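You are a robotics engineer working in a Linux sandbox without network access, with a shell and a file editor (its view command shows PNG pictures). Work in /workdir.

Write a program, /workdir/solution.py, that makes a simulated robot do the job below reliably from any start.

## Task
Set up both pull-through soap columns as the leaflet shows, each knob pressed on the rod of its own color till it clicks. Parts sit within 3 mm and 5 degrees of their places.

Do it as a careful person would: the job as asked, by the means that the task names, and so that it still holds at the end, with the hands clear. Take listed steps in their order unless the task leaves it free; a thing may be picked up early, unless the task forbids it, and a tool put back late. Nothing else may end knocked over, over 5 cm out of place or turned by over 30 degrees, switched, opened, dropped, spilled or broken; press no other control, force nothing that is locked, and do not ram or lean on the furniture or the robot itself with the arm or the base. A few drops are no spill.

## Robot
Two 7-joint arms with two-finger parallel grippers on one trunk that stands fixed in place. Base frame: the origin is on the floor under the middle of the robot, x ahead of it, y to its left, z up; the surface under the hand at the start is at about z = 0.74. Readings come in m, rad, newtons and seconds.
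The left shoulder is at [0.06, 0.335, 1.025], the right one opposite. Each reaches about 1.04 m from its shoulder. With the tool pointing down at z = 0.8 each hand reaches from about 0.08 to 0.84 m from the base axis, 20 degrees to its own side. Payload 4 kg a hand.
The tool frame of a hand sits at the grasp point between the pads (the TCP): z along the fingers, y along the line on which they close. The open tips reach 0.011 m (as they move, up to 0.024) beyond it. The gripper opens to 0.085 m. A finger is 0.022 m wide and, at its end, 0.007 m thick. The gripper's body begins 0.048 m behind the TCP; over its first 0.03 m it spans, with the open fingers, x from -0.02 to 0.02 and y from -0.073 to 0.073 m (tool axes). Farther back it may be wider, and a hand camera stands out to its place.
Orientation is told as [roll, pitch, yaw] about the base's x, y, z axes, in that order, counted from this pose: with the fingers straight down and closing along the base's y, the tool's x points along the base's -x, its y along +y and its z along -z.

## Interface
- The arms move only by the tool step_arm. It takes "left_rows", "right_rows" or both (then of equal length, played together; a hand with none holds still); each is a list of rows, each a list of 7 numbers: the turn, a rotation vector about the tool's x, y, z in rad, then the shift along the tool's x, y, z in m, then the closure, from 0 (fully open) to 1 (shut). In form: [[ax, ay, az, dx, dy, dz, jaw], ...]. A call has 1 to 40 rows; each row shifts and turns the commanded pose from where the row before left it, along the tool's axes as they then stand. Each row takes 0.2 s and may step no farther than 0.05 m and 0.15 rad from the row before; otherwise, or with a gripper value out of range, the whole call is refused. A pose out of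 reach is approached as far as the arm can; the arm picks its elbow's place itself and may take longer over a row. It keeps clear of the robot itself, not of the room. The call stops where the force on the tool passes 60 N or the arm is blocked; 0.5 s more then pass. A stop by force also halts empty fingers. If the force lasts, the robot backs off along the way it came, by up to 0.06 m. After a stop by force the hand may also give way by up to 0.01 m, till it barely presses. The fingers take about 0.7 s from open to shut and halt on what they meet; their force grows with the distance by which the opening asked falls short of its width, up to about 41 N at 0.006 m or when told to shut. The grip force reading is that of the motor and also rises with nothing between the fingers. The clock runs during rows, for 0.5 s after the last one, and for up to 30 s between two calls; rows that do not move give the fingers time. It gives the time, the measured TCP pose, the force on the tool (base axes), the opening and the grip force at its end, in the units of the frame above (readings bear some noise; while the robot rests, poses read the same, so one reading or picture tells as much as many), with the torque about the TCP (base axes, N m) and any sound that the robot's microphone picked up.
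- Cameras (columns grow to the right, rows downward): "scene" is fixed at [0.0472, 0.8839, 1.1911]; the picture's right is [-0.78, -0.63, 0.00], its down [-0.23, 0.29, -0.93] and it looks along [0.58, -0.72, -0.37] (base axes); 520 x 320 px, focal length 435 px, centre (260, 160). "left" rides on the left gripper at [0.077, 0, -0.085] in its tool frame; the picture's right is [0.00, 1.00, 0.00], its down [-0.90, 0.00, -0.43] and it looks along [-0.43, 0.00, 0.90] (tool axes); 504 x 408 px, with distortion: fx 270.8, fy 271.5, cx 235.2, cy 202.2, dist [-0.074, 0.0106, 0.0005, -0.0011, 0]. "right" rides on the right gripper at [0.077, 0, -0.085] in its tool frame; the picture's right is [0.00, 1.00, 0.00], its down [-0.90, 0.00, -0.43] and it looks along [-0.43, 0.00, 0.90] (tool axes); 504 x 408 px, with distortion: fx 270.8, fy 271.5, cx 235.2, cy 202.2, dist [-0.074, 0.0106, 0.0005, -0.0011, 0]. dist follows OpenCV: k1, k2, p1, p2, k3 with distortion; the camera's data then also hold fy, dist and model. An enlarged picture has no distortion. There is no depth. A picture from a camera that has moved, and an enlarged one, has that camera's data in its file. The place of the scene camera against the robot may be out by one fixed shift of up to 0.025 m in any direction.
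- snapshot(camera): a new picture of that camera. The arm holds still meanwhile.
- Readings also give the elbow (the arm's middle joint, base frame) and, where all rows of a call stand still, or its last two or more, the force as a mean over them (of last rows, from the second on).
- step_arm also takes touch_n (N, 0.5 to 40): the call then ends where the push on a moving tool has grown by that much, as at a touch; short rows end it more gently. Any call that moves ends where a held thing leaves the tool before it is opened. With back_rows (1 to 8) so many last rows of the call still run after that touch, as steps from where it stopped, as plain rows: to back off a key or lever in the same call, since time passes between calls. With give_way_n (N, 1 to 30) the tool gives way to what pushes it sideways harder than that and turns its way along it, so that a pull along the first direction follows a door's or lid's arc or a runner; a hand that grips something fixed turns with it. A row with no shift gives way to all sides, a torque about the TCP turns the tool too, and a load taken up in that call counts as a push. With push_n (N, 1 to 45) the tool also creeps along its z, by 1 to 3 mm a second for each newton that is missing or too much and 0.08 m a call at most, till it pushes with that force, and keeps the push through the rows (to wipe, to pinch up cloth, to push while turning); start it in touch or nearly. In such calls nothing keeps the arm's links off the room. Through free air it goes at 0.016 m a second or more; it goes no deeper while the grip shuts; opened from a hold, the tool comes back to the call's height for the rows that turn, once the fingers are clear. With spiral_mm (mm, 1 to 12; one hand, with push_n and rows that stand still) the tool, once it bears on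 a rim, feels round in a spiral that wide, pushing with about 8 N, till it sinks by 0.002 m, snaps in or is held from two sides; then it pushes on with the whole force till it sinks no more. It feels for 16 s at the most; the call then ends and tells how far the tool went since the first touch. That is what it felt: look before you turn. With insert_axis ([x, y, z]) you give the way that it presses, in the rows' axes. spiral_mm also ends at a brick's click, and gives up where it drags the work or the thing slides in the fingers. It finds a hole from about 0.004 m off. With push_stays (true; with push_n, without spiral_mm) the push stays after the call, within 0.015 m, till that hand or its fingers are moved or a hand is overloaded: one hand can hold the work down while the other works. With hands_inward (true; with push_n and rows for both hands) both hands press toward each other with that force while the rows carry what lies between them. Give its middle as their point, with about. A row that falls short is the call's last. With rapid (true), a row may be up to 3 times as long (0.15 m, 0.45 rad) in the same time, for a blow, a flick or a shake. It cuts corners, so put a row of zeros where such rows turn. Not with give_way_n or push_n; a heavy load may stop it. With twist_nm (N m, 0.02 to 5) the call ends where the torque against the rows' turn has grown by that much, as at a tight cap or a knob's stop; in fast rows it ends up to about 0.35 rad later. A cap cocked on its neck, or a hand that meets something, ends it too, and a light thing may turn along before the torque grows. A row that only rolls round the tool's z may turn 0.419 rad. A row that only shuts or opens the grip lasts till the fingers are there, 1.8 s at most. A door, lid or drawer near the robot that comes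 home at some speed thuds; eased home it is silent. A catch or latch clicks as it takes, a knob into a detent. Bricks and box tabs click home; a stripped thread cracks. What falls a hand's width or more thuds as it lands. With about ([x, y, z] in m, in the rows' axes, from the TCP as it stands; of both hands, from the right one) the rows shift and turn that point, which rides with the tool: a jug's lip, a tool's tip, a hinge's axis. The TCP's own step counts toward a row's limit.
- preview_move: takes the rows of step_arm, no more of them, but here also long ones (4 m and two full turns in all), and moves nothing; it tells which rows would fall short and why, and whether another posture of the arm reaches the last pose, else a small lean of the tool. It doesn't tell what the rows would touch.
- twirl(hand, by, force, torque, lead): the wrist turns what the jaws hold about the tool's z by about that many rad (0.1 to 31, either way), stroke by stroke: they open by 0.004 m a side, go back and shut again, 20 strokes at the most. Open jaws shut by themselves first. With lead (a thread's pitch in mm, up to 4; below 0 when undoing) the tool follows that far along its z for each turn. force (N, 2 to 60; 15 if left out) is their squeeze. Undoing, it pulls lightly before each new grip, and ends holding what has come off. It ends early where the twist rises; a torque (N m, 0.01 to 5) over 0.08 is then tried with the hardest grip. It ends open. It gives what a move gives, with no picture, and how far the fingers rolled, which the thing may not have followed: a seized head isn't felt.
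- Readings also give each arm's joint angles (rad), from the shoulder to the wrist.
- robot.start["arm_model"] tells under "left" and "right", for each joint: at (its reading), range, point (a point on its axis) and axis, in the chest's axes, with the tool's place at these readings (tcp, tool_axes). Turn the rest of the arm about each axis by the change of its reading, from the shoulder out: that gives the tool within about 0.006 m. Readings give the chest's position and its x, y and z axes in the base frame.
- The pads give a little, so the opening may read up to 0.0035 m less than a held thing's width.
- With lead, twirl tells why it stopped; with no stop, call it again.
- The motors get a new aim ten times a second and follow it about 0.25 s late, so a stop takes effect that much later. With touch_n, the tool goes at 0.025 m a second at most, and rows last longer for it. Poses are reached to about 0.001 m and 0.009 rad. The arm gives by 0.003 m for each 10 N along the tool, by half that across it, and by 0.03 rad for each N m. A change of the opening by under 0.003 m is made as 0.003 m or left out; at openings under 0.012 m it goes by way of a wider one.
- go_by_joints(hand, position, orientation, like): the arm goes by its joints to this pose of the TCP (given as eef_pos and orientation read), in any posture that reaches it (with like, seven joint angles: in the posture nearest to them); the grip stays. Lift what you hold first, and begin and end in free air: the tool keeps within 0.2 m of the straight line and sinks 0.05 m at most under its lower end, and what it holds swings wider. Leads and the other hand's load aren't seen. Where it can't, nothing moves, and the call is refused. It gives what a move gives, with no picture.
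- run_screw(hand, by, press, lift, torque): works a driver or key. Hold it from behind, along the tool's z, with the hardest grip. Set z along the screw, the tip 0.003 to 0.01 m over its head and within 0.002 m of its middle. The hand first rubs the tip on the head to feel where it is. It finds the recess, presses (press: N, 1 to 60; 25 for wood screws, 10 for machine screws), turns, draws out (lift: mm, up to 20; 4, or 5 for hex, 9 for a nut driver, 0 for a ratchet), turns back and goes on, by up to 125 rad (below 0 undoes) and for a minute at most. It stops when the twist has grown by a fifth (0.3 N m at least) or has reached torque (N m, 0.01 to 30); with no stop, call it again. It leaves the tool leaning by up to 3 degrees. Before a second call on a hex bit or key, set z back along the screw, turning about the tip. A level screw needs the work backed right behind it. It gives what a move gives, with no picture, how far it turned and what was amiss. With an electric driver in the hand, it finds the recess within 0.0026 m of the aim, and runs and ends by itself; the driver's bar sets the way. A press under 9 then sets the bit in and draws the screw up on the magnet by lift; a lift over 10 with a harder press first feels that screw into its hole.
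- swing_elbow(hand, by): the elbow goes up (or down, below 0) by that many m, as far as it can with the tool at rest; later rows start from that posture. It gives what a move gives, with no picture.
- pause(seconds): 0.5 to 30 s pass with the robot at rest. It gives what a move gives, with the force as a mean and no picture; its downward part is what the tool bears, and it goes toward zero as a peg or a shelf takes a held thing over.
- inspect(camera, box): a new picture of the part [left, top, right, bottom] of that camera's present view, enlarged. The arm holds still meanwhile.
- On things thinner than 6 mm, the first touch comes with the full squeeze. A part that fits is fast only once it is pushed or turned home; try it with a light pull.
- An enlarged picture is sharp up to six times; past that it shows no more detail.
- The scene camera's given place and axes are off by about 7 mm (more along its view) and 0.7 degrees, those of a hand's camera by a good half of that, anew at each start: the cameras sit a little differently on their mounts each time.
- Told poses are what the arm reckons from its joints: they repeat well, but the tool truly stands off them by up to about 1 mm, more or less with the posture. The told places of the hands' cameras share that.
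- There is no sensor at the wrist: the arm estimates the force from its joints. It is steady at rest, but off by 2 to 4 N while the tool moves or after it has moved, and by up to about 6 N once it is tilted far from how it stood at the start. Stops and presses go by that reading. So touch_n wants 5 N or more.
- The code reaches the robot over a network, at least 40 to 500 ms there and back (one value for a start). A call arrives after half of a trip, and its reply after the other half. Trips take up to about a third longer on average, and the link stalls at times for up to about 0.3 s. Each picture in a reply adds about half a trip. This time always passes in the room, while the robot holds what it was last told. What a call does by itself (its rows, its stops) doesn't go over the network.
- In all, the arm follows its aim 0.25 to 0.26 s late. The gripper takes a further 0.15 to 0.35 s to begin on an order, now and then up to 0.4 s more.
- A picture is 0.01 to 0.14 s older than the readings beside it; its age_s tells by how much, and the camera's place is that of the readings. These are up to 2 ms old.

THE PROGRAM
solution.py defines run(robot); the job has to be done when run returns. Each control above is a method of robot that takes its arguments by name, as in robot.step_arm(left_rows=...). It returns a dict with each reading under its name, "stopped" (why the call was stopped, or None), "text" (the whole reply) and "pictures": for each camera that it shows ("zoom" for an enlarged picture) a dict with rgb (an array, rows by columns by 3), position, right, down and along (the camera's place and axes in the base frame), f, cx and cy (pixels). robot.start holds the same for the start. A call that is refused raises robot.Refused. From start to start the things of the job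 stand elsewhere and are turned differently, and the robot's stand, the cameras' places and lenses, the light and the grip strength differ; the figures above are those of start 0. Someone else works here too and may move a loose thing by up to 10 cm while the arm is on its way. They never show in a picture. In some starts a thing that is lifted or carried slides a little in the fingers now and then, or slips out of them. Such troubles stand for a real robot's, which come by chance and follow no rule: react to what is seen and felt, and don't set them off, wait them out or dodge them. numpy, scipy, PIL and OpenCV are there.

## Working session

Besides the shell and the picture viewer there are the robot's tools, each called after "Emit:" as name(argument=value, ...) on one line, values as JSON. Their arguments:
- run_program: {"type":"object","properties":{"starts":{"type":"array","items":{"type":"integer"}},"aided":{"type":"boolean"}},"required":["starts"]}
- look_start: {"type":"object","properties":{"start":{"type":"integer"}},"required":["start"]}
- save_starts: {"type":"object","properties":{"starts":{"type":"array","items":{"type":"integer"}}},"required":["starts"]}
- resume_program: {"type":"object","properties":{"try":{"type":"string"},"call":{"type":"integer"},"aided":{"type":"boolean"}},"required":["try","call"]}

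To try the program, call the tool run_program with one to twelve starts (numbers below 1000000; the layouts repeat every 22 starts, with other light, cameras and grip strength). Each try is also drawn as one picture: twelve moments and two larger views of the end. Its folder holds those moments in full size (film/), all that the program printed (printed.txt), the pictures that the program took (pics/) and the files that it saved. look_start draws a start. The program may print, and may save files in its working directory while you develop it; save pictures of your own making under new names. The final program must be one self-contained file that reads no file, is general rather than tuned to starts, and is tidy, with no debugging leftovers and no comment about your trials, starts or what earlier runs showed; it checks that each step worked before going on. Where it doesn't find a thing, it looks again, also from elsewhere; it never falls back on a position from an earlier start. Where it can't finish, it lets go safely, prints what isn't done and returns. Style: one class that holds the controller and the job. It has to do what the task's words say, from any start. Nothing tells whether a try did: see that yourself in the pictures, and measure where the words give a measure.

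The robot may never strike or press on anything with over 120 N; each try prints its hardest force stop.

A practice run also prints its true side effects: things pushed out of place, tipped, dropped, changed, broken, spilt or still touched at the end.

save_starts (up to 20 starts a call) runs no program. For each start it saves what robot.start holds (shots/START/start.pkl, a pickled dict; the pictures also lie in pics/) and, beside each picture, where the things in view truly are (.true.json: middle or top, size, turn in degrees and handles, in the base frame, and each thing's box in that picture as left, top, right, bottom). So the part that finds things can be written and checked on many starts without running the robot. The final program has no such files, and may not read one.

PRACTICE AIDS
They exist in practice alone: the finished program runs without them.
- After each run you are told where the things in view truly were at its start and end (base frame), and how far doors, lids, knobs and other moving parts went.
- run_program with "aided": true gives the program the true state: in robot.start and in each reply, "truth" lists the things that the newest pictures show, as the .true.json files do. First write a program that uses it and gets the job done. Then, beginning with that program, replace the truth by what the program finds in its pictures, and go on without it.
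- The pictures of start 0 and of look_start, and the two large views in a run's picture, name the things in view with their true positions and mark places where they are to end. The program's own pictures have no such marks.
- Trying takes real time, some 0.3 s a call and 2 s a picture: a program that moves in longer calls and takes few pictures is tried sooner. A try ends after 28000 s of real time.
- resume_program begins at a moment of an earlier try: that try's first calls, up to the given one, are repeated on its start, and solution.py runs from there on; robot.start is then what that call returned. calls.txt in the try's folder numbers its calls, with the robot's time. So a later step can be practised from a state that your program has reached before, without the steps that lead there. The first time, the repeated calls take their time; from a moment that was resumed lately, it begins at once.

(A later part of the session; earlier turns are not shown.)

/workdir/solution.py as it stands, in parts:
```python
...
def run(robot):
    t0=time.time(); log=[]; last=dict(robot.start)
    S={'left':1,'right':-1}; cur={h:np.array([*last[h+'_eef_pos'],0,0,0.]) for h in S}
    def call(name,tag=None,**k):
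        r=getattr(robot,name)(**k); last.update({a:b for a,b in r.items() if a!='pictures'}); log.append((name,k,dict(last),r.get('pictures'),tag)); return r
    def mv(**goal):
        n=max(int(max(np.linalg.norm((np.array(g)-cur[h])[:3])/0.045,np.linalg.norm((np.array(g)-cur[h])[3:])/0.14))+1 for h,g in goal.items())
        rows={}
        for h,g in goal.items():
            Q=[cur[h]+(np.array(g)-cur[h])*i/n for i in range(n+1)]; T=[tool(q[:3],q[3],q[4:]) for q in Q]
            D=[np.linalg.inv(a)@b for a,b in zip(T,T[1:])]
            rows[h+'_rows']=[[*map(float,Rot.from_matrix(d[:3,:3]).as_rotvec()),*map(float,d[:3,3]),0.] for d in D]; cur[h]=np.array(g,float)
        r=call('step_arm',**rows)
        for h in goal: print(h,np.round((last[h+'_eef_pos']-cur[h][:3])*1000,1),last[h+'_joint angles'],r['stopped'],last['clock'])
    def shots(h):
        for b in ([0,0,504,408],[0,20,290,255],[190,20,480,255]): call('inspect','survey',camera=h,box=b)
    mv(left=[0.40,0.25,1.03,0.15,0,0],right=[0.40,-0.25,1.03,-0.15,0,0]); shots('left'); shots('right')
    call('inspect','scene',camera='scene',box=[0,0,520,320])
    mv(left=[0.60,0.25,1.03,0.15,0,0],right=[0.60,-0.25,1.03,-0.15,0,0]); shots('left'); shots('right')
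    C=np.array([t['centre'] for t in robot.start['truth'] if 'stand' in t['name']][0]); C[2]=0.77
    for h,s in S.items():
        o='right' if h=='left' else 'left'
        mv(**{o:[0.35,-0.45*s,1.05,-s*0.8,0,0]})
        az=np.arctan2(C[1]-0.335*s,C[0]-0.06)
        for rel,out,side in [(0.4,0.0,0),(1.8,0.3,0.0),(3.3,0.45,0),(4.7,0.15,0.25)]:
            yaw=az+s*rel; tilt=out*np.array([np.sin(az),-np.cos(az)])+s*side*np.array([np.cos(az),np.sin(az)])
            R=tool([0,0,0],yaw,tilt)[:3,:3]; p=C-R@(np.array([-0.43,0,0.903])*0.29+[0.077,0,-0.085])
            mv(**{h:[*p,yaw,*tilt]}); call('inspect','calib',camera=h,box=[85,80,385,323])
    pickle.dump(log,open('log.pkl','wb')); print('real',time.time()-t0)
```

Emit:
run_program(starts=[0,1,2,3,4,5,6,7,8,9,10], aided=true)

```text
start 0: the program ran to its end; ended at 47 s after 33 calls; force stops 0; side effects: none; picture: runs/008_start0/film.png
truly, at the start (base frame, m): column stand middle [0.602, 0.073, 0.777], turned -87.0 degrees; double ring yoke middle [0.665, 0.438, 0.75], turned -120.0 degrees; end cup middle [0.518, 0.394, 0.756], turned 133.0 degrees; column tube middle [0.627, 0.265, 0.791], turned -70.0 degrees; pink disc rod middle [0.545, 0.316, 0.809], turned -87.0 degrees; spoked rod guide middle [0.404, 0.427, 0.753], turned -21.0 degrees; end cup middle [0.389, -0.132, 0.755], turned -19.0 degrees; column tube middle [0.662, -0.129, 0.791], turned -130.0 degrees; teal disc rod middle [0.589, -0.339, 0.809], turned -19.0 degrees; spoked rod guide middle [0.697, -0.324, 0.753], turned 127.0 degrees; pink knob middle [0.572, -0.118, 0.755], turned 159.0 degrees; teal knob middle [0.478, -0.171, 0.757], turned -129.0 degrees; right column parts board middle [0.552, -0.236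, 0.746], turned -89.0 degrees; left column parts board middle [0.543, 0.366, 0.746], turned -87.0 degrees
truly, at the end (base frame, m): column stand middle [0.602, 0.073, 0.777], turned -87.0 degrees; double ring yoke middle [0.665, 0.438, 0.75], turned -120.0 degrees; end cup middle [0.518, 0.394, 0.756], turned 133.0 degrees; column tube middle [0.627, 0.265, 0.791], turned -70.0 degrees; pink disc rod middle [0.545, 0.316, 0.809], turned -87.0 degrees; spoked rod guide middle [0.404, 0.427, 0.753], turned -21.0 degrees; end cup middle [0.389, -0.132, 0.755], turned -19.0 degrees; column tube middle [0.662, -0.129, 0.791], turned -130.0 degrees; teal disc rod middle [0.589, -0.339, 0.809], turned -19.0 degrees; spoked rod guide middle [0.697, -0.324, 0.753], turned 127.0 degrees; pink knob middle [0.572, -0.118, 0.755], turned 159.0 degrees; teal knob middle [0.478, -0.171, 0.757], turned -129.0 degrees; right column parts board middle [0.552, -0.236, 0.746], turned -89.0 degrees; column mould leaflet middle [0.922, -0.008, 0.873], turned -105.0 degrees; left column parts board middle [0.543, 0.366, 0.746], turned -87.0 degrees
left [-0.3  0.3  0.2] [-0.283, 0.164, -0.59, 1.765, 0.094, 1.243, 2.662] None 1.3
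right [-1.   0.   0.3] [-0.572, 0.222, -0.962, 1.765, 0.188, 1.246, 2.557] None 1.3
left [ 0.9  0.1 -1. ] [-0.101, 0.649, -0.513, 1.07, 0.302, 1.497, 2.649] None 6.6
right [ 0.2  0.3 -0.6] [-0.213, 0.709, -0.787, 1.068, 0.476, 1.539, 2.536] None 6.6
right [-1.   0.2  0.3] [-1.056, 0.052, -0.682, 1.806, 0.031, 1.293, 2.705] None 12.2
left [ 0.2 -0.5 -0.2] [0.197, 0.731, -0.55, 1.215, 0.372, 1.297, 2.461] None 14.0
left [ 0.1 -0.1  0.2] [0.393, 0.504, -0.213, 1.599, 0.192, 0.763, 1.103] None 17.6
left [ 0.  -0.2 -0.1] [0.534, 0.422, 0.159, 1.761, -0.173, 0.517, 0.021] None 21.3
left [-0.4 -0.8 -0.1] [0.984, 0.689, 0.737, 1.368, -0.223, 1.068, -1.426] None 24.9
left [1.2 0.3 0.9] [0.024, 0.023, 0.433, 1.824, -0.009, 1.3, 2.758] None 31.2
right [ 1.  -0.7  1.6] [0.408, 0.974, -0.801, 0.815, 0.639, 1.536, 2.429] None 35.4
right [ 0.6  0.2 -0.1] [0.428, 0.717, -0.548, 1.306, 0.494, 0.937, 0.939] None 39.8
right [0.3 0.1 1. ] [0.504, 0.588, -0.185, 1.477, 0.159, 0.641, -0.262] None 43.2
right [0.5 0.8 1.2] [0.895, 0.801, 0.319, 1.012, 0.026, 1.208, -1.609] None 46.8
real 104.87637639045715

start 1: the program ran to its end; ended at 47 s after 33 calls; force stops 0; side effects: none; picture: runs/008_start1/film.png
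truly, at the start (base frame, m): column stand middle [0.562, -0.046, 0.777], turned 152.0 degrees; double ring yoke middle [0.603, 0.255, 0.75], turned -91.0 degrees; end cup middle [0.42, 0.227, 0.756], turned 1.0 degrees; column tube middle [0.452, 0.36, 0.791], turned -179.0 degrees; pink disc rod middle [0.342, 0.196, 0.809], turned -43.0 degrees; spoked rod guide middle [0.365, 0.308, 0.753], turned 168.0 degrees; end cup middle [0.408, -0.214, 0.756], turned 116.0 degrees; column tube middle [0.579, -0.199, 0.79], turned -175.0 degrees; teal disc rod middle [0.455, -0.312, 0.809], turned 173.0 degrees; spoked rod guide middle [0.365, -0.439, 0.752], turned 49.0 degrees; pink knob middle [0.629, -0.318, 0.757], turned 77.0 degrees; teal knob middle [0.643, -0.232, 0.757], turned 178.0 degrees; left column parts board middle [0.491, 0.258, 0.746], turned -91.0 degrees; right column parts board middle [0.49, -0.32, 0.746], turned -90.0 degrees
truly, at the end (base frame, m): column stand middle [0.562, -0.046, 0.777], turned 152.0 degrees; double ring yoke middle [0.603, 0.255, 0.75], turned -91.0 degrees; end cup middle [0.42, 0.227, 0.756], turned 1.0 degrees; column tube middle [0.452, 0.36, 0.791], turned -179.0 degrees; pink disc rod middle [0.342, 0.196, 0.809], turned -43.0 degrees; spoked rod guide middle [0.365, 0.308, 0.753], turned 168.0 degrees; end cup middle [0.408, -0.214, 0.756], turned 116.0 degrees; column tube middle [0.579, -0.199, 0.79], turned -175.0 degrees; teal disc rod middle [0.455, -0.312, 0.809], turned 173.0 degrees; spoked rod guide middle [0.365, -0.439, 0.752], turned 49.0 degrees; pink knob middle [0.629, -0.318, 0.757], turned 77.0 degrees; teal knob middle [0.643, -0.232, 0.757], turned 178.0 degrees; right column parts board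 middle [0.49, -0.32, 0.746], turned -90.0 degrees; left column parts board middle [0.491, 0.258, 0.746], turned -91.0 degrees; column mould leaflet middle [0.927, -0.143, 0.873], turned -95.0 degrees
left [-0.5 -0.3 -0.1] [-0.468, 0.194, -0.826, 1.766, 0.152, 1.241, 2.594] None 1.8
right [-0.8 -0.5 -0.1] [1.381, 0.344, 1.524, 1.819, -0.358, 1.314, -3.054] None 1.8
left [ 0.2 -0.2  0.2] [-0.18, 0.681, -0.696, 1.073, 0.415, 1.518, 2.571] None 7.8
right [-0.6  0.2 -0.3] [0.681, 0.801, 1.253, 1.127, -0.756, 1.667, -2.929] None 7.8
right [-1.1  0.4 -0.8] [0.843, 0.6, 1.967, 1.854, -0.552, 1.552, -2.731] None 13.9
left [ 0.5  0.5 -0.1] [0.351, 0.836, -0.73, 1.091, 0.525, 1.388, 2.398] None 17.1
left [-0.1 -0.1  0.4] [0.489, 0.583, -0.396, 1.499, 0.353, 0.824, 0.995] None 21.6
left [ 0.6 -0.2 -0.1] [0.597, 0.48, -0.035, 1.663, 0.01, 0.548, -0.138] None 25.3
left [-0.2 -0.6 -0. ] [1.037, 0.703, 0.501, 1.251, -0.068, 1.1, -1.545] None 28.9
left [0.5 0.1 0.5] [-0.044, 0.019, 0.361, 1.829, -0.007, 1.295, 2.752] None 35.3
right [ 0.1 -0.3  0.9] [1.185, 0.991, 1.484, 1.363, -0.988, 1.613, -2.857] None 39.0
right [  8.4 -18.2   3.3] [1.187, 1.353, 2.056, 1.47, -1.449, 2.009, -3.061] None 41.6
right [-26.5  25.5  -4.1] [1.178, 1.377, 2.093, 1.473, -1.478, 2.046, -3.058] None 44.0
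right [-31.1  17.2  -5.6] [1.178, 1.377, 2.093, 1.473, -1.478, 2.047, -3.058] None 45.9
real 107.52796196937561

start 2: the program ran to its end; ended at 41 s after 33 calls; force stops 0; side effects: none; picture: runs/008_start2/film.png
truly, at the start (base frame, m): column stand middle [0.489, 0.049, 0.777], turned 68.0 degrees; double ring yoke middle [0.551, 0.411, 0.75], turned -97.0 degrees; end cup middle [0.334, 0.282, 0.756], turned 80.0 degrees; column tube middle [0.428, 0.417, 0.791], turned 30.0 degrees; pink disc rod middle [0.404, 0.238, 0.809], turned 147.0 degrees; spoked rod guide middle [0.344, 0.417, 0.753], turned -86.0 degrees; end cup middle [0.292, -0.15, 0.755], turned 103.0 degrees; column tube middle [0.522, -0.158, 0.788], turned 69.0 degrees; teal disc rod middle [0.353, -0.27, 0.809], turned -51.0 degrees; spoked rod guide middle [0.454, -0.274, 0.753], turned -93.0 degrees; pink knob middle [0.376, -0.375, 0.757], turned 57.0 degrees; teal knob middle [0.305, -0.391, 0.755], turned -118.0 degrees; right column parts board middle [0.376, -0.273, 0.746], turned -93.0 degrees; left column parts board middle [0.409, 0.347, 0.746], turned -97.0 degrees; column mould leaflet middle [0.727, -0.063, 0.873], turned -93.0 degrees
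truly, at the end (base frame, m): column stand middle [0.489, 0.049, 0.777], turned 68.0 degrees; double ring yoke middle [0.551, 0.411, 0.75], turned -97.0 degrees; end cup middle [0.334, 0.282, 0.756], turned 80.0 degrees; column tube middle [0.428, 0.417, 0.791], turned 30.0 degrees; pink disc rod middle [0.404, 0.238, 0.809], turned 147.0 degrees; spoked rod guide middle [0.344, 0.417, 0.753], turned -86.0 degrees; end cup middle [0.292, -0.15, 0.755], turned 103.0 degrees; column tube middle [0.522, -0.158, 0.788], turned 69.0 degrees; teal disc rod middle [0.353, -0.27, 0.809], turned -51.0 degrees; spoked rod guide middle [0.454, -0.274, 0.753], turned -93.0 degrees; pink knob middle [0.376, -0.375, 0.757], turned 57.0 degrees; teal knob middle [0.305, -0.391, 0.755], turned -118.0 degrees; column mould leaflet middle [0.727, -0.063, 0.873], turned -93.0 degrees; left column parts board middle [0.409, 0.347, 0.746], turned -97.0 degrees; right column parts board middle [0.376, -0.273, 0.746], turned -93.0 degrees
left [-0.5 -0.1  0.1] [-0.096, 0.145, -0.372, 1.768, 0.054, 1.243, 2.698] None 1.3
right [-0.2  0.   0.4] [-0.452, 0.197, -0.808, 1.758, 0.15, 1.251, 2.595] None 1.3
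left [ 0.1 -0.2  0.8] [-0.019, 0.614, -0.33, 1.082, 0.188, 1.473, 2.717] None 5.2
right [0.1 0.  1.6] [-0.175, 0.677, -0.682, 1.07, 0.408, 1.52, 2.578] None 5.2
right [0.9 0.5 0.3] [-0.906, 0.047, -0.534, 1.806, 0.026, 1.292, 2.712] None 9.5
left [ 0.4  0.3 -0.4] [0.328, 0.513, -0.44, 1.566, 0.236, 1.119, 2.512] None 12.1
left [-0.3  0.  -0.8] [0.604, 0.321, -0.119, 1.89, 0.122, 0.642, 1.133] None 16.0
left [ 0.2  0.5 -1.2] [0.735, 0.253, 0.229, 2.032, -0.206, 0.424, 0.07] None 19.0
left [-0.1 -0.2 -0.4] [1.279, 0.511, 0.806, 1.695, -0.145, 0.92, -1.461] None 22.1
left [1.1 0.2 0. ] [0.36, 0.014, 0.778, 1.836, -0.012, 1.297, 2.772] None 27.9
right [-0.1  0.2  0.1] [0.325, 0.742, -0.829, 1.332, 0.543, 1.297, 2.307] None 31.8
right [ 0.7 -0.4  0.1] [0.499, 0.483, -0.473, 1.688, 0.386, 0.756, 0.93] None 34.9
right [ 0.  -0.4  0. ] [0.613, 0.375, -0.11, 1.84, 0.058, 0.483, -0.18] None 37.9
right [ 0.1 -0.7 -0.3] [1.124, 0.571, 0.426, 1.473, 0.031, 1.0, -1.618] None 41.0
real 94.57045269012451

start 3: the program ran to its end; ended at 38 s after 33 calls; force stops 0; side effects: none; picture: runs/008_start3/film.png
truly, at the start (base frame, m): column stand middle [0.593, -0.04, 0.777], turned -2.0 degrees; double ring yoke middle [0.688, 0.313, 0.75], turned 96.0 degrees; end cup middle [0.418, 0.141, 0.755], turned 67.0 degrees; column tube middle [0.482, 0.371, 0.791], turned -101.0 degrees; pink disc rod middle [0.515, 0.18, 0.809], turned 103.0 degrees; spoked rod guide middle [0.394, 0.355, 0.753], turned 37.0 degrees; end cup middle [0.39, -0.268, 0.755], turned 151.0 degrees; column tube middle [0.697, -0.275, 0.791], turned 155.0 degrees; teal disc rod middle [0.454, -0.387, 0.809], turned 46.0 degrees; spoked rod guide middle [0.645, -0.369, 0.753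], turned -86.0 degrees; pink knob middle [0.518, -0.413, 0.757], turned -59.0 degrees; teal knob middle [0.622, -0.215, 0.757], turned -46.0 degrees; right column parts board middle [0.554, -0.304, 0.746], turned -86.0 degrees; left column parts board middle [0.534, 0.293, 0.746], turned -74.0 degrees
truly, at the end (base frame, m): column stand middle [0.593, -0.04, 0.777], turned -2.0 degrees; double ring yoke middle [0.688, 0.313, 0.75], turned 96.0 degrees; end cup middle [0.418, 0.141, 0.755], turned 67.0 degrees; column tube middle [0.482, 0.371, 0.791], turned -101.0 degrees; pink disc rod middle [0.515, 0.18, 0.809], turned 103.0 degrees; spoked rod guide middle [0.394, 0.355, 0.753], turned 37.0 degrees; end cup middle [0.39, -0.268, 0.755], turned 151.0 degrees; column tube middle [0.697, -0.275, 0.791], turned 155.0 degrees; spoked rod guide middle [0.645, -0.369, 0.753], turned -86.0 degrees; teal knob middle [0.622, -0.215, 0.757], turned -46.0 degrees; right column parts board middle [0.554, -0.304, 0.746], turned -86.0 degrees; left column parts board middle [0.534, 0.293, 0.746], turned -74.0 degrees; column mould leaflet middle [0.97, -0.036, 0.873], turned -95.0 degrees
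left [-0.8 -0.1 -0.4] [-0.419, 0.185, -0.763, 1.765, 0.136, 1.243, 2.613] None 1.4
right [ 0.   0.6 -0.2] [-0.759, 0.394, -1.351, 1.754, 0.403, 1.318, 2.307] None 1.4
left [ 0.3 -0.2  0.1] [-0.161, 0.672, -0.648, 1.073, 0.386, 1.511, 2.592] None 4.4
right [ 0.   0.7 -0.9] [-0.291, 0.789, -1.047, 1.063, 0.658, 1.607, 2.423] None 4.4
right [-0.6  0.4 -0.3] [-1.585, 0.182, -1.349, 1.798, 0.18, 1.306, 2.529] None 7.8
left [ 0.6  1.3 -0.8] [0.368, 0.874, -0.667, 0.983, 0.504, 1.428, 2.438] None 10.6
left [ 1.   0.1 -1.3] [0.492, 0.627, -0.346, 1.412, 0.325, 0.859, 1.03] None 14.3
left [ 0.2  0.3 -1.1] [0.597, 0.524, 0.012, 1.585, -0.021, 0.585, -0.122] None 17.5
left [ 0.3  0.7 -1. ] [0.988, 0.761, 0.534, 1.154, -0.117, 1.148, -1.518] None 20.5
left [ 0.3  0.6 -0.6] [-0.075, 0.019, 0.33, 1.831, -0.005, 1.29, 2.754] None 26.2
right [ 0.4  1.6 -1.1] [0.093, 0.883, -1.005, 1.18, 0.723, 1.428, 2.243] None 29.2
right [ 0.7  0.3 -0.2] [0.162, 0.609, -0.695, 1.564, 0.59, 0.86, 0.798] None 32.2
right [ 0.9  0.2 -0.3] [0.244, 0.468, -0.332, 1.721, 0.293, 0.539, -0.382] None 35.2
right [ 0.9 -0.   0.2] [0.74, 0.632, 0.188, 1.326, 0.178, 1.072, -1.73] None 38.2
real 87.19161939620972

start 4: the program ran to its end; ended at 38 s after 33 calls; force stops 0; side effects: none; picture: runs/008_start4/film.png
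truly, at the start (base frame, m): column stand middle [0.546, -0.089, 0.777], turned -78.0 degrees; double ring yoke middle [0.582, 0.155, 0.75], turned 89.0 degrees; end cup middle [0.482, 0.209, 0.756], turned 65.0 degrees; column tube middle [0.437, 0.319, 0.789], turned 162.0 degrees; pink disc rod middle [0.453, 0.092, 0.809], turned -16.0 degrees; spoked rod guide middle [0.286, 0.266, 0.753], turned 85.0 degrees; end cup middle [0.393, -0.299, 0.756], turned -2.0 degrees; column tube middle [0.467, -0.384, 0.791], turned 147.0 degrees; teal disc rod middle [0.505, -0.271, 0.809], turned -128.0 degrees; spoked rod guide middle [0.32, -0.468, 0.753], turned 58.0 degrees; pink knob middle [0.493, -0.455, 0.757], turned -74.0 degrees; teal knob middle [0.419, -0.492, 0.754], turned -157.0 degrees; right column parts board middle [0.463, -0.375, 0.746], turned -93.0 degrees; left column parts board middle [0.425, 0.195, 0.746], turned -96.0 degrees
truly, at the end (base frame, m): column stand middle [0.546, -0.089, 0.777], turned -78.0 degrees; double ring yoke middle [0.582, 0.155, 0.75], turned 89.0 degrees; end cup middle [0.482, 0.209, 0.756], turned 65.0 degrees; column tube middle [0.437, 0.319, 0.789], turned 162.0 degrees; pink disc rod middle [0.453, 0.092, 0.809], turned -16.0 degrees; spoked rod guide middle [0.286, 0.266, 0.753], turned 85.0 degrees; end cup middle [0.393, -0.299, 0.756], turned -2.0 degrees; column tube middle [0.467, -0.384, 0.791], turned 147.0 degrees; teal disc rod middle [0.505, -0.271, 0.809], turned -128.0 degrees; spoked rod guide middle [0.32, -0.468, 0.753], turned 58.0 degrees; pink knob middle [0.493, -0.455, 0.757], turned -74.0 degrees; teal knob middle [0.419, -0.492, 0.754], turned -157.0 degrees; column mould leaflet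 middle [0.788, -0.18, 0.873], turned -95.0 degrees; left column parts board middle [0.425, 0.195, 0.746], turned -96.0 degrees; right column parts board middle [0.463, -0.375, 0.746], turned -93.0 degrees
left [ 0.7  0.  -0.1] [-0.026, 0.14, -0.291, 1.77, 0.044, 1.239, 2.716] None 2.4
right [ 0.5 -0.5 -0.3] [1.379, 0.421, 1.606, 1.813, -0.429, 1.358, -2.967] None 2.4
left [-0.3  0.4  0.6] [0.016, 0.604, -0.255, 1.087, 0.147, 1.466, 2.751] None 6.8
right [ 1.  -0.1  1.1] [0.684, 0.812, 1.279, 1.121, -0.773, 1.679, -2.925] None 6.8
right [-0.6  1.2  0.7] [0.862, 0.567, 1.95, 1.852, -0.531, 1.532, -2.768] None 10.8
left [-0.6  0.2 -0.3] [0.583, 0.801, -0.363, 1.018, 0.265, 1.368, 2.56] None 13.1
left [-0.5  0.5  0.6] [0.787, 0.572, -0.019, 1.463, 0.051, 0.806, 1.229] None 16.2
left [-0.9  0.5  0.5] [0.906, 0.513, 0.325, 1.623, -0.328, 0.599, 0.131] None 19.4
left [-0.4  0.5  0.5] [1.246, 0.813, 0.871, 1.197, -0.393, 1.175, -1.33] None 23.3
left [0.8 1.1 0.3] [0.34, 0.012, 0.763, 1.838, -0.012, 1.293, 2.77] None 29.0
right [ 1.5 -0.8 -0.1] [1.196, 0.925, 1.47, 1.497, -0.92, 1.534, -2.82] None 32.2
right [  7.1 -17.2   2.1] [1.178, 1.389, 2.135, 1.628, -1.431, 2.049, -3.06] None 35.2
right [-24.   27.5  -5.6] [1.178, 1.389, 2.135, 1.628, -1.431, 2.049, -3.06] None 36.4
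right [-29.   19.5  -7. ] [1.178, 1.389, 2.135, 1.628, -1.431, 2.049, -3.06] None 37.5
real 90.48783779144287

start 5: the program ran to its end; ended at 38 s after 33 calls; force stops 0; side effects: none; picture: runs/008_start5/film.png
truly, at the start (base frame, m): column stand middle [0.571, -0.023, 0.777], turned 87.0 degrees; double ring yoke middle [0.65, 0.276, 0.75], turned 179.0 degrees; end cup middle [0.37, 0.255, 0.756], turned -180.0 degrees; column tube middle [0.337, 0.149, 0.789], turned 122.0 degrees; pink disc rod middle [0.496, 0.206, 0.809], turned -85.0 degrees; spoked rod guide middle [0.358, 0.35, 0.753], turned -58.0 degrees; end cup middle [0.638, -0.406, 0.756], turned -162.0 degrees; column tube middle [0.477, -0.416, 0.791], turned -81.0 degrees; teal disc rod middle [0.585, -0.225, 0.809], turned -110.0 degrees; spoked rod guide middle [0.379, -0.439, 0.752], turned -144.0 degrees; pink knob middle [0.507, -0.202, 0.755], turned -90.0 degrees; teal knob middle [0.548, -0.308, 0.757], turned -144.0 degrees; right column parts board middle [0.49, -0.32, 0.746], turned -90.0 degrees; left column parts board middle [0.492, 0.256, 0.746], turned -85.0 degrees
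truly, at the end (base frame, m): column stand middle [0.571, -0.023, 0.777], turned 87.0 degrees; double ring yoke middle [0.65, 0.276, 0.75], turned 179.0 degrees; end cup middle [0.37, 0.255, 0.756], turned -180.0 degrees; column tube middle [0.337, 0.149, 0.789], turned 122.0 degrees; pink disc rod middle [0.496, 0.206, 0.809], turned -85.0 degrees; spoked rod guide middle [0.358, 0.35, 0.753], turned -58.0 degrees; end cup middle [0.638, -0.406, 0.756], turned -162.0 degrees; column tube middle [0.477, -0.416, 0.791], turned -81.0 degrees; teal disc rod middle [0.585, -0.225, 0.809], turned -110.0 degrees; spoked rod guide middle [0.379, -0.439, 0.752], turned -144.0 degrees; pink knob middle [0.507, -0.202, 0.755], turned -90.0 degrees; teal knob middle [0.548, -0.308, 0.757], turned -144.0 degrees; left column parts board middle [0.492, 0.256, 0.746], turned -85.0 degrees; right column parts board middle [0.49, -0.32, 0.746], turned -90.0 degrees; column mould leaflet middle [0.894, -0.117, 0.873], turned -72.0 degrees
left [0.2 0.7 0.3] [0.045, 0.131, -0.201, 1.775, 0.023, 1.236, 2.745] None 2.2
right [ 0.2  0.4 -1. ] [1.37, 0.351, 1.513, 1.813, -0.358, 1.318, -3.065] None 2.2
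left [ 0.3 -0.4  1.2] [0.059, 0.597, -0.168, 1.089, 0.091, 1.463, 2.789] None 6.7
right [ 0.1  0.5 -1.1] [0.682, 0.806, 1.26, 1.124, -0.761, 1.67, -2.934] None 6.7
right [-0.4  0.3  0. ] [0.846, 0.606, 1.97, 1.852, -0.552, 1.552, -2.737] None 11.2
left [-0.2  0.9 -0.2] [0.524, 0.73, -0.223, 1.129, 0.155, 1.304, 2.62] None 13.3
left [ 0.4  0.3 -0.2] [0.75, 0.532, 0.087, 1.536, -0.028, 0.778, 1.29] None 17.3
left [-0.2  0.3  0.1] [0.867, 0.48, 0.417, 1.698, -0.412, 0.578, 0.222] None 20.5
left [-0.1  0.3  0.4] [1.225, 0.812, 0.998, 1.29, -0.469, 1.159, -1.269] None 23.8
left [0.8 0.5 0. ] [0.37, 0.01, 0.787, 1.84, -0.009, 1.292, 2.768] None 29.7
right [ 0.1  0.4 -2.7] [1.168, 1.018, 1.459, 1.279, -1.005, 1.632, -2.896] None 32.8
right [  9.4 -18.8   1.4] [1.162, 1.379, 2.079, 1.375, -1.517, 2.049, -3.061] None 34.9
right [-25.   23.2  -6.1] [1.162, 1.379, 2.077, 1.375, -1.515, 2.051, -3.06] None 36.1
right [-30.9  14.1  -7.5] [1.164, 1.379, 2.077, 1.381, -1.513, 2.051, -3.065] None 37.4
real 97.92497324943542

start 6: the program ran to its end; ended at 43 s after 33 calls; force stops 0; side effects: none; picture: runs/008_start6/film.png
truly, at the start (base frame, m): column stand middle [0.573, 0.121, 0.777], turned 108.0 degrees; double ring yoke middle [0.633, 0.478, 0.75], turned -122.0 degrees; end cup middle [0.388, 0.301, 0.756], turned 105.0 degrees; column tube middle [0.488, 0.505, 0.791], turned 56.0 degrees; pink disc rod middle [0.506, 0.352, 0.809], turned -88.0 degrees; spoked rod guide middle [0.593, 0.324, 0.753], turned -157.0 degrees; end cup middle [0.395, -0.083, 0.756], turned -178.0 degrees; column tube middle [0.577, -0.188, 0.791], turned -32.0 degrees; teal disc rod middle [0.563, -0.075, 0.809], turned -4.0 degrees; spoked rod guide middle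 [0.369, -0.256, 0.752], turned 170.0 degrees; pink knob middle [0.641, -0.069, 0.757], turned -152.0 degrees; teal knob middle [0.462, -0.229, 0.757], turned 7.0 degrees; right column parts board middle [0.527, -0.16, 0.746], turned -89.0 degrees; left column parts board middle [0.504, 0.402, 0.746], turned -88.0 degrees
truly, at the end (base frame, m): column stand middle [0.573, 0.121, 0.777], turned 108.0 degrees; double ring yoke middle [0.633, 0.478, 0.75], turned -122.0 degrees; end cup middle [0.388, 0.301, 0.756], turned 105.0 degrees; column tube middle [0.488, 0.505, 0.791], turned 56.0 degrees; pink disc rod middle [0.506, 0.352, 0.809], turned -88.0 degrees; spoked rod guide middle [0.593, 0.324, 0.753], turned -157.0 degrees; end cup middle [0.395, -0.083, 0.756], turned -178.0 degrees; column tube middle [0.577, -0.188, 0.791], turned -32.0 degrees; teal disc rod middle [0.563, -0.075, 0.809], turned -4.0 degrees; spoked rod guide middle [0.369, -0.256, 0.752], turned 170.0 degrees; pink knob middle [0.641, -0.069, 0.757], turned -152.0 degrees; teal knob middle [0.462, -0.229, 0.757], turned 7.0 degrees; right column parts board middle [0.527, -0.16, 0.746], turned -89.0 degrees; left column parts board middle [0.504, 0.402, 0.746], turned -88.0 degrees; column mould leaflet middle [0.918, 0.009, 0.873], turned -80.0 degrees
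left [-0.3 -0.1  0.1] [-0.475, 0.199, -0.834, 1.763, 0.157, 1.246, 2.588] None 1.6
right [ 0.1 -0.2  0. ] [-0.429, 0.19, -0.775, 1.761, 0.14, 1.244, 2.609] None 1.6
left [ 0.4 -0.6 -0.7] [-0.182, 0.686, -0.702, 1.07, 0.419, 1.522, 2.567] None 5.3
right [ 0.   0.6 -0.5] [-0.164, 0.675, -0.658, 1.072, 0.391, 1.515, 2.587] None 5.3
right [ 1.2  0.5 -0.5] [-0.88, 0.045, -0.503, 1.81, 0.021, 1.288, 2.716] None 10.1
left [-0.5  0.  -0.5] [0.01, 0.668, -0.73, 1.41, 0.456, 1.234, 2.354] None 11.8
left [-0.3  0.1 -0.3] [0.225, 0.428, -0.37, 1.754, 0.297, 0.71, 0.993] None 15.0
left [ 0.4  0.5 -0.1] [0.349, 0.335, -0.012, 1.899, -0.026, 0.461, -0.101] None 18.2
left [ 0.6  0.3 -0.1] [0.873, 0.546, 0.534, 1.545, -0.017, 0.97, -1.58] None 21.4
left [0.1 0.2 0. ] [-0.11, 0.019, 0.297, 1.829, -0.009, 1.293, 2.756] None 27.6
right [ 1.6 -0.1  0.5] [0.518, 0.983, -0.737, 0.763, 0.588, 1.543, 2.463] None 31.8
right [ 1.3 -0.3  0.8] [0.56, 0.712, -0.45, 1.278, 0.414, 0.93, 0.993] None 35.0
right [0.4 0.4 0.3] [0.637, 0.599, -0.103, 1.452, 0.075, 0.644, -0.187] None 39.0
right [-0.1  1.4  0.5] [1.011, 0.831, 0.407, 0.974, -0.047, 1.227, -1.574] None 42.1
real 96.69264125823975

start 7: the program ran to its end; ended at 37 s after 33 calls; force stops 0; side effects: none; picture: runs/008_start7/film.png
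truly, at the start (base frame, m): column stand middle [0.539, 0.01, 0.777], turned 152.0 degrees; double ring yoke middle [0.598, 0.233, 0.75], turned -115.0 degrees; end cup middle [0.336, 0.339, 0.755], turned -38.0 degrees; column tube middle [0.524, 0.386, 0.791], turned -64.0 degrees; pink disc rod middle [0.487, 0.276, 0.809], turned -113.0 degrees; spoked rod guide middle [0.643, 0.394, 0.752], turned -113.0 degrees; end cup middle [0.574, -0.249, 0.756], turned -101.0 degrees; column tube middle [0.561, -0.326, 0.791], turned 85.0 degrees; teal disc rod middle [0.431, -0.353, 0.809], turned 55.0 degrees; spoked rod guide middle [0.348, -0.357, 0.752], turned -22.0 degrees; pink knob middle [0.682, -0.315, 0.751], turned -112.0 degrees; teal knob middle [0.502, -0.163, 0.757], turned -108.0 degrees; left column parts board middle [0.507, 0.322, 0.746], turned -113.0 degrees; right column parts board middle [0.514, -0.267, 0.746], turned -90.0 degrees; column mould leaflet middle [0.912, -0.019, 0.873], turned -82.0 degrees
truly, at the end (base frame, m): column stand middle [0.539, 0.01, 0.777], turned 152.0 degrees; double ring yoke middle [0.598, 0.233, 0.75], turned -115.0 degrees; end cup middle [0.336, 0.339, 0.755], turned -38.0 degrees; column tube middle [0.524, 0.386, 0.791], turned -64.0 degrees; pink disc rod middle [0.487, 0.276, 0.809], turned -113.0 degrees; spoked rod guide middle [0.643, 0.394, 0.752], turned -113.0 degrees; end cup middle [0.574, -0.249, 0.756], turned -101.0 degrees; column tube middle [0.561, -0.326, 0.791], turned 85.0 degrees; teal disc rod middle [0.431, -0.353, 0.809], turned 55.0 degrees; spoked rod guide middle [0.348, -0.357, 0.752], turned -22.0 degrees; pink knob middle [0.682, -0.315, 0.751], turned -112.0 degrees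; teal knob middle [0.502, -0.163, 0.757], turned -108.0 degrees; right column parts board middle [0.514, -0.267, 0.746], turned -90.0 degrees; left column parts board middle [0.507, 0.322, 0.746], turned -113.0 degrees; column mould leaflet middle [0.912, -0.019, 0.873], turned -82.0 degrees
left [-0.7  0.3 -0.3] [-0.218, 0.155, -0.518, 1.768, 0.084, 1.241, 2.67] None 1.5
right [ 0.1  0.2 -0.6] [-0.763, 0.394, -1.353, 1.756, 0.401, 1.316, 2.309] None 1.5
left [ 0.4  0.2 -0.3] [-0.075, 0.637, -0.454, 1.072, 0.265, 1.491, 2.67] None 4.2
right [ 0.2  0.8 -0.6] [-0.291, 0.789, -1.047, 1.065, 0.66, 1.606, 2.423] None 4.2
right [ 0.7  1.1 -0.9] [-1.576, 0.18, -1.342, 1.799, 0.176, 1.3, 2.531] None 7.4
left [-0.4 -0.1 -0.1] [0.337, 0.67, -0.524, 1.319, 0.339, 1.243, 2.459] None 9.2
left [-0.1  0.5 -0.3] [0.552, 0.452, -0.19, 1.688, 0.169, 0.721, 1.119] None 12.1
left [-0.2  0.8  0.1] [0.691, 0.374, 0.176, 1.843, -0.199, 0.485, 0.054] None 15.1
left [-0.1 -0.  -0.6] [1.178, 0.639, 0.766, 1.473, -0.22, 1.014, -1.419] None 18.0
left [0.5 1.2 0.6] [0.206, 0.012, 0.62, 1.834, -0.009, 1.293, 2.768] None 23.6
right [ 1.1 -0.1  0. ] [0.164, 0.852, -1.033, 1.269, 0.716, 1.393, 2.218] None 27.2
right [ 1.2  0.5 -0.1] [0.26, 0.571, -0.709, 1.634, 0.588, 0.827, 0.78] None 30.9
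right [1.4 0.1 0.3] [0.363, 0.424, -0.316, 1.787, 0.269, 0.506, -0.365] None 33.8
right [ 1.4 -0.   0.3] [0.85, 0.586, 0.164, 1.403, 0.195, 1.037, -1.742] None 36.8
real 86.6216652393341

start 8: the program ran to its end; ended at 41 s after 33 calls; force stops 0; side effects: none; picture: runs/008_start8/film.png
truly, at the start (base frame, m): column stand middle [0.469, 0.08, 0.777], turned 56.0 degrees; double ring yoke middle [0.587, 0.354, 0.75], turned 2.0 degrees; end cup middle [0.372, 0.327, 0.756], turned 121.0 degrees; column tube middle [0.45, 0.443, 0.791], turned -20.0 degrees; pink disc rod middle [0.293, 0.396, 0.809], turned -99.0 degrees; spoked rod guide middle [0.323, 0.476, 0.752], turned 131.0 degrees; end cup middle [0.302, -0.232, 0.756], turned 18.0 degrees; column tube middle [0.511, -0.334, 0.791], turned -93.0 degrees; teal disc rod middle [0.461, -0.259, 0.809], turned -29.0 degrees; spoked rod guide middle [0.543, -0.127, 0.752], turned -90.0 degrees; pink knob middle [0.303, -0.329, 0.757], turned 175.0 degrees; teal knob middle [0.492, -0.193, 0.757], turned -178.0 degrees; right column parts board middle [0.436, -0.259, 0.746], turned -84.0 degrees; left column parts board middle [0.44, 0.36, 0.746], turned -90.0 degrees; column mould leaflet middle [0.807, -0.037, 0.873], turned -92.0 degrees
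truly, at the end (base frame, m): column stand middle [0.469, 0.08, 0.777], turned 56.0 degrees; double ring yoke middle [0.587, 0.354, 0.75], turned 2.0 degrees; end cup middle [0.372, 0.327, 0.756], turned 121.0 degrees; column tube middle [0.45, 0.443, 0.791], turned -20.0 degrees; pink disc rod middle [0.293, 0.396, 0.809], turned -99.0 degrees; spoked rod guide middle [0.323, 0.476, 0.752], turned 131.0 degrees; end cup middle [0.302, -0.232, 0.756], turned 18.0 degrees; column tube middle [0.511, -0.334, 0.791], turned -93.0 degrees; teal disc rod middle [0.461, -0.259, 0.809], turned -29.0 degrees; spoked rod guide middle [0.543, -0.127, 0.752], turned -90.0 degrees; pink knob middle [0.303, -0.329, 0.757], turned 175.0 degrees; teal knob middle [0.492, -0.193, 0.757], turned -178.0 degrees; left column parts board middle [0.44, 0.36, 0.746], turned -90.0 degrees; right column parts board middle [0.436, -0.259, 0.746], turned -84.0 degrees; column mould leaflet middle [0.807, -0.037, 0.873], turned -92.0 degrees
left [-0.9  0.6 -0.4] [-0.475, 0.201, -0.838, 1.763, 0.161, 1.25, 2.592] None 1.4
right [-0.6  0.9 -0.3] [-0.504, 0.204, -0.876, 1.765, 0.164, 1.243, 2.578] None 1.4
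left [ 0.3  0.  -0.7] [-0.18, 0.688, -0.702, 1.068, 0.422, 1.524, 2.564] None 4.8
right [ 0.2  0.4 -0.5] [-0.194, 0.693, -0.73, 1.07, 0.435, 1.525, 2.557] None 4.8
right [0.  0.5 0. ] [-0.967, 0.052, -0.597, 1.803, 0.028, 1.297, 2.705] None 8.8
left [0.  0.4 0.2] [0.044, 0.531, -0.824, 1.676, 0.428, 1.122, 2.313] None 10.7
left [0.1 0.3 0.3] [0.295, 0.284, -0.469, 1.979, 0.302, 0.634, 0.949] None 13.9
left [ 0.3  0.1 -0.2] [0.387, 0.188, -0.145, 2.115, 0.023, 0.389, -0.145] None 16.9
left [0.2 0.2 0.2] [0.951, 0.365, 0.304, 1.794, 0.209, 0.887, -1.798] None 20.3
left [ 0.5  0.7 -0.3] [0.024, 0.021, 0.436, 1.831, -0.009, 1.293, 2.756] None 26.0
right [ 0.6  0.3 -0.2] [0.37, 0.78, -0.89, 1.3, 0.595, 1.33, 2.279] None 29.9
right [ 1.  -0.1 -0.2] [0.522, 0.511, -0.539, 1.662, 0.438, 0.777, 0.89] None 33.8
right [ 0.7  0.6 -0.4] [0.641, 0.393, -0.164, 1.817, 0.115, 0.489, -0.237] None 37.0
right [ 0.6  0.8 -0.1] [1.15, 0.581, 0.368, 1.442, 0.07, 1.012, -1.655] None 40.4
real 104.51643061637878

start 9: the program ran to its end; ended at 45 s after 33 calls; force stops 0; side effects: none; picture: runs/008_start9/film.png
truly, at the start (base frame, m): column stand middle [0.542, -0.052, 0.777], turned 11.0 degrees; double ring yoke middle [0.611, 0.363, 0.75], turned 38.0 degrees; end cup middle [0.384, 0.219, 0.756], turned 69.0 degrees; column tube middle [0.437, 0.413, 0.791], turned -26.0 degrees; pink disc rod middle [0.589, 0.242, 0.809], turned -3.0 degrees; spoked rod guide middle [0.339, 0.314, 0.753], turned 97.0 degrees; end cup middle [0.411, -0.309, 0.756], turned -167.0 degrees; column tube middle [0.631, -0.361, 0.791], turned -21.0 degrees; teal disc rod middle [0.606, -0.269, 0.809], turned 9.0 degrees; spoked rod guide middle [0.508, -0.382, 0.753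], turned 41.0 degrees; pink knob middle [0.524, -0.301, 0.757], turned 20.0 degrees; teal knob middle [0.606, -0.177, 0.757], turned -97.0 degrees; right column parts board middle [0.507, -0.289, 0.746], turned -77.0 degrees; left column parts board middle [0.464, 0.312, 0.746], turned -84.0 degrees
truly, at the end (base frame, m): column stand middle [0.542, -0.052, 0.777], turned 11.0 degrees; double ring yoke middle [0.611, 0.363, 0.75], turned 38.0 degrees; end cup middle [0.384, 0.219, 0.756], turned 69.0 degrees; column tube middle [0.437, 0.413, 0.791], turned -26.0 degrees; pink disc rod middle [0.589, 0.242, 0.809], turned -3.0 degrees; spoked rod guide middle [0.339, 0.314, 0.753], turned 97.0 degrees; end cup middle [0.411, -0.309, 0.756], turned -167.0 degrees; column tube middle [0.631, -0.361, 0.791], turned -21.0 degrees; teal disc rod middle [0.606, -0.269, 0.809], turned 9.0 degrees; spoked rod guide middle [0.508, -0.382, 0.753], turned 41.0 degrees; pink knob middle [0.524, -0.301, 0.757], turned 20.0 degrees; teal knob middle [0.606, -0.177, 0.757], turned -97.0 degrees; right column parts board middle [0.507, -0.289, 0.746], turned -77.0 degrees; left column parts board middle [0.464, 0.312, 0.746], turned -84.0 degrees; column mould leaflet middle [0.903, -0.027, 0.873], turned -88.0 degrees
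left [ 0.   0.9 -0.2] [-0.433, 0.19, -0.78, 1.763, 0.143, 1.244, 2.613] None 1.5
right [ 0.1  0.2 -0.8] [-0.66, 0.281, -1.121, 1.758, 0.269, 1.269, 2.464] None 1.5
left [ 0.6 -0.1 -0.4] [-0.162, 0.679, -0.661, 1.066, 0.398, 1.522, 2.592] None 6.3
right [0.8 0.6 0. ] [-0.246, 0.74, -0.894, 1.061, 0.552, 1.567, 2.491] None 6.3
right [ 0.   0.9 -0.6] [-1.225, 0.07, -0.871, 1.803, 0.052, 1.29, 2.683] None 11.2
left [-0.9 -0.5 -0.8] [0.375, 0.808, -0.712, 1.143, 0.504, 1.365, 2.388] None 13.8
left [0.7 0.7 0. ] [0.525, 0.552, -0.372, 1.552, 0.337, 0.794, 0.995] None 17.2
left [0.4 0.2 0.2] [0.639, 0.454, -0.016, 1.707, -0.005, 0.527, -0.126] None 20.6
left [-0.   0.3 -0.1] [1.086, 0.679, 0.524, 1.306, -0.077, 1.075, -1.543] None 24.0
left [0.9 0.9 1. ] [0.016, 0.016, 0.422, 1.829, -0.007, 1.293, 2.758] None 30.1
right [ 2.3 -0.4  0.3] [0.056, 0.757, -0.949, 1.384, 0.618, 1.312, 2.238] None 33.6
right [ 1.5 -0.4  0. ] [0.218, 0.471, -0.585, 1.744, 0.468, 0.744, 0.846] None 37.1
right [ 1.1  0.6 -0.6] [0.347, 0.351, -0.201, 1.888, 0.152, 0.459, -0.271] None 41.3
right [ 1.2  0.8 -0.3] [0.878, 0.532, 0.321, 1.522, 0.124, 0.984, -1.702] None 44.8
real 107.1430435180664

start 10: the program ran to its end; ended at 45 s after 33 calls; force stops 0; side effects: none; picture: runs/008_start10/film.png
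truly, at the start (base frame, m): column stand middle [0.548, -0.082, 0.777], turned -145.0 degrees; double ring yoke middle [0.624, 0.272, 0.75], turned 93.0 degrees; end cup middle [0.394, 0.205, 0.756], turned -135.0 degrees; column tube middle [0.488, 0.245, 0.791], turned 172.0 degrees; pink disc rod middle [0.488, 0.327, 0.809], turned -145.0 degrees; spoked rod guide middle [0.374, 0.287, 0.753], turned 106.0 degrees; end cup middle [0.638, -0.295, 0.756], turned -28.0 degrees; column tube middle [0.474, -0.392, 0.791], turned -102.0 degrees; teal disc rod middle [0.533, -0.284, 0.809], turned 168.0 degrees; spoked rod guide middle [0.369, -0.461, 0.753], turned 93.0 degrees; pink knob middle [0.349, -0.336, 0.757], turned -52.0 degrees; teal knob middle [0.586, -0.468, 0.757], turned 9.0 degrees; right column parts board middle [0.502, -0.384, 0.746], turned -88.0 degrees; left column parts board middle [0.507, 0.224, 0.746], turned -73.0 degrees
truly, at the end (base frame, m): column stand middle [0.548, -0.082, 0.777], turned -145.0 degrees; double ring yoke middle [0.624, 0.272, 0.75], turned 93.0 degrees; end cup middle [0.394, 0.205, 0.756], turned -135.0 degrees; column tube middle [0.488, 0.245, 0.791], turned 172.0 degrees; pink disc rod middle [0.488, 0.327, 0.809], turned -145.0 degrees; spoked rod guide middle [0.374, 0.287, 0.753], turned 106.0 degrees; end cup middle [0.638, -0.295, 0.756], turned -28.0 degrees; column tube middle [0.474, -0.392, 0.791], turned -102.0 degrees; teal disc rod middle [0.533, -0.284, 0.809], turned 168.0 degrees; spoked rod guide middle [0.369, -0.461, 0.753], turned 93.0 degrees; pink knob middle [0.349, -0.336, 0.757], turned -52.0 degrees; teal knob middle [0.586, -0.468, 0.757], turned 9.0 degrees; left column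 parts board middle [0.507, 0.224, 0.746], turned -73.0 degrees; right column parts board middle [0.502, -0.384, 0.746], turned -88.0 degrees; column mould leaflet middle [0.879, -0.2, 0.873], turned -103.0 degrees
left [ 0.3 -0.7  0.3] [-0.03, 0.138, -0.297, 1.77, 0.044, 1.237, 2.712] None 2.5
right [ 0.5  0.2 -0.5] [1.349, 0.572, 1.749, 1.806, -0.564, 1.468, -2.798] None 2.5
left [-0.1  0.9  0.6] [0.026, 0.602, -0.232, 1.089, 0.131, 1.464, 2.756] None 8.6
right [ 0.5  0.  -0.2] [0.691, 0.834, 1.325, 1.121, -0.808, 1.702, -2.908] None 8.6
right [-0.3  1.  -0.2] [0.867, 0.565, 1.95, 1.854, -0.529, 1.525, -2.772] None 14.1
left [ 0.4  0.8 -0.6] [0.581, 0.791, -0.34, 1.033, 0.253, 1.361, 2.566] None 16.5
left [0.1 1.  0.3] [0.784, 0.567, -0.003, 1.47, 0.033, 0.808, 1.243] None 20.1
left [0.4 0.7 0.5] [0.908, 0.51, 0.342, 1.63, -0.342, 0.599, 0.143] None 23.6
left [0.6 0.4 0.5] [1.243, 0.813, 0.881, 1.206, -0.396, 1.175, -1.333] None 27.9
left [-0.2 -0.6  1.1] [0.344, 0.01, 0.759, 1.838, -0.009, 1.299, 2.761] None 34.0
right [ 1.9 -0.9  0.9] [1.19, 0.925, 1.454, 1.473, -0.918, 1.539, -2.834] None 37.6
right [  7.5 -17.    3.4] [1.18, 1.382, 2.124, 1.6, -1.435, 2.046, -3.065] None 40.9
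right [-23.3  26.2  -4.3] [1.178, 1.382, 2.122, 1.602, -1.433, 2.046, -3.061] None 42.4
right [-30.   17.7  -5.5] [1.18, 1.382, 2.124, 1.607, -1.429, 2.046, -3.058] None 43.9
real 105.84141492843628
```

```bash
cd /workdir; cat runs/*_start1/printed.txt
```

```text
left [-0.5 -0.3 -0.1] [-0.468, 0.194, -0.826, 1.766, 0.152, 1.241, 2.594] None 1.8
right [-0.8 -0.5 -0.1] [1.381, 0.344, 1.524, 1.819, -0.358, 1.314, -3.054] None 1.8
left [ 0.2 -0.2  0.2] [-0.18, 0.681, -0.696, 1.073, 0.415, 1.518, 2.571] None 7.8
right [-0.6  0.2 -0.3] [0.681, 0.801, 1.253, 1.127, -0.756, 1.667, -2.929] None 7.8
right [-1.1  0.4 -0.8] [0.843, 0.6, 1.967, 1.854, -0.552, 1.552, -2.731] None 13.9
left [ 0.5  0.5 -0.1] [0.351, 0.836, -0.73, 1.091, 0.525, 1.388, 2.398] None 17.1
left [-0.1 -0.1  0.4] [0.489, 0.583, -0.396, 1.499, 0.353, 0.824, 0.995] None 21.6
left [ 0.6 -0.2 -0.1] [0.597, 0.48, -0.035, 1.663, 0.01, 0.548, -0.138] None 25.3
left [-0.2 -0.6 -0. ] [1.037, 0.703, 0.501, 1.251, -0.068, 1.1, -1.545] None 28.9
left [0.5 0.1 0.5] [-0.044, 0.019, 0.361, 1.829, -0.007, 1.295, 2.752] None 35.3
right [ 0.1 -0.3  0.9] [1.185, 0.991, 1.484, 1.363, -0.988, 1.613, -2.857] None 39.0
right [  8.4 -18.2   3.3] [1.187, 1.353, 2.056, 1.47, -1.449, 2.009, -3.061] None 41.6
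right [-26.5  25.5  -4.1] [1.178, 1.377, 2.093, 1.473, -1.478, 2.046, -3.058] None 44.0
right [-31.1  17.2  -5.6] [1.178, 1.377, 2.093, 1.473, -1.478, 2.047, -3.058] None 45.9
real 107.52796196937561
```

```bash
cd /workdir
python3 - <<'E'
s=open('solution.py').read()
s=s.replace("        for h in goal: print(h,","        for h in goal: out.append((h,").replace("r['stopped'],last['clock'])\n","r['stopped'],last['clock']))\n").replace("log=[];","log=[]; out=[];")
s=s.replace("-0.15,0,0]); shots('left'); shots('right')\n    call","""-0.15,0,0])
    for h in S:
        if last[h+'_joint angles'][6]<0:
            r=call('go_by_joints',hand=h,position=list(cur[h][:3]),orientation=[0,0,cur[h][3]],like=[-0.03,0.14,-0.29,1.77,0.04,1.24,2.72]); out.append(('joints',r['stopped'],last['clock'],last[h+'_joint angles'],last[h+'_eef_pos']))
    shots('left'); shots('right')
    call""")
s=s.replace("    call('inspect','scene',camera='scene',box=[0,0,520,320])\n","""    p=robot.start['pictures']['scene']
    for h in S:
        d=np.array(last[h+'_eef_pos'])+[0,0,0.09]-p['position']; z=d@p['along']; u=260+p['f']*(d@p['right'])/z; v=160+p['f']*(d@p['down'])/z; q=p['f']*0.14/z
        if 0<u<520 and 0<v<320: call('inspect','scene',camera='scene',box=[int(max(0,u-q)),int(max(0,v-q)),int(min(520,u+q)),int(min(320,v+q))])
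""")
s=s.replace("print('real',time.time()-t0)","open('out.txt','w').write('\\n'.join(map(str,out)))")
open('solution.py','w').write(s)
E
cp solution.py dev/collect.py
```

```text
(no output)
```

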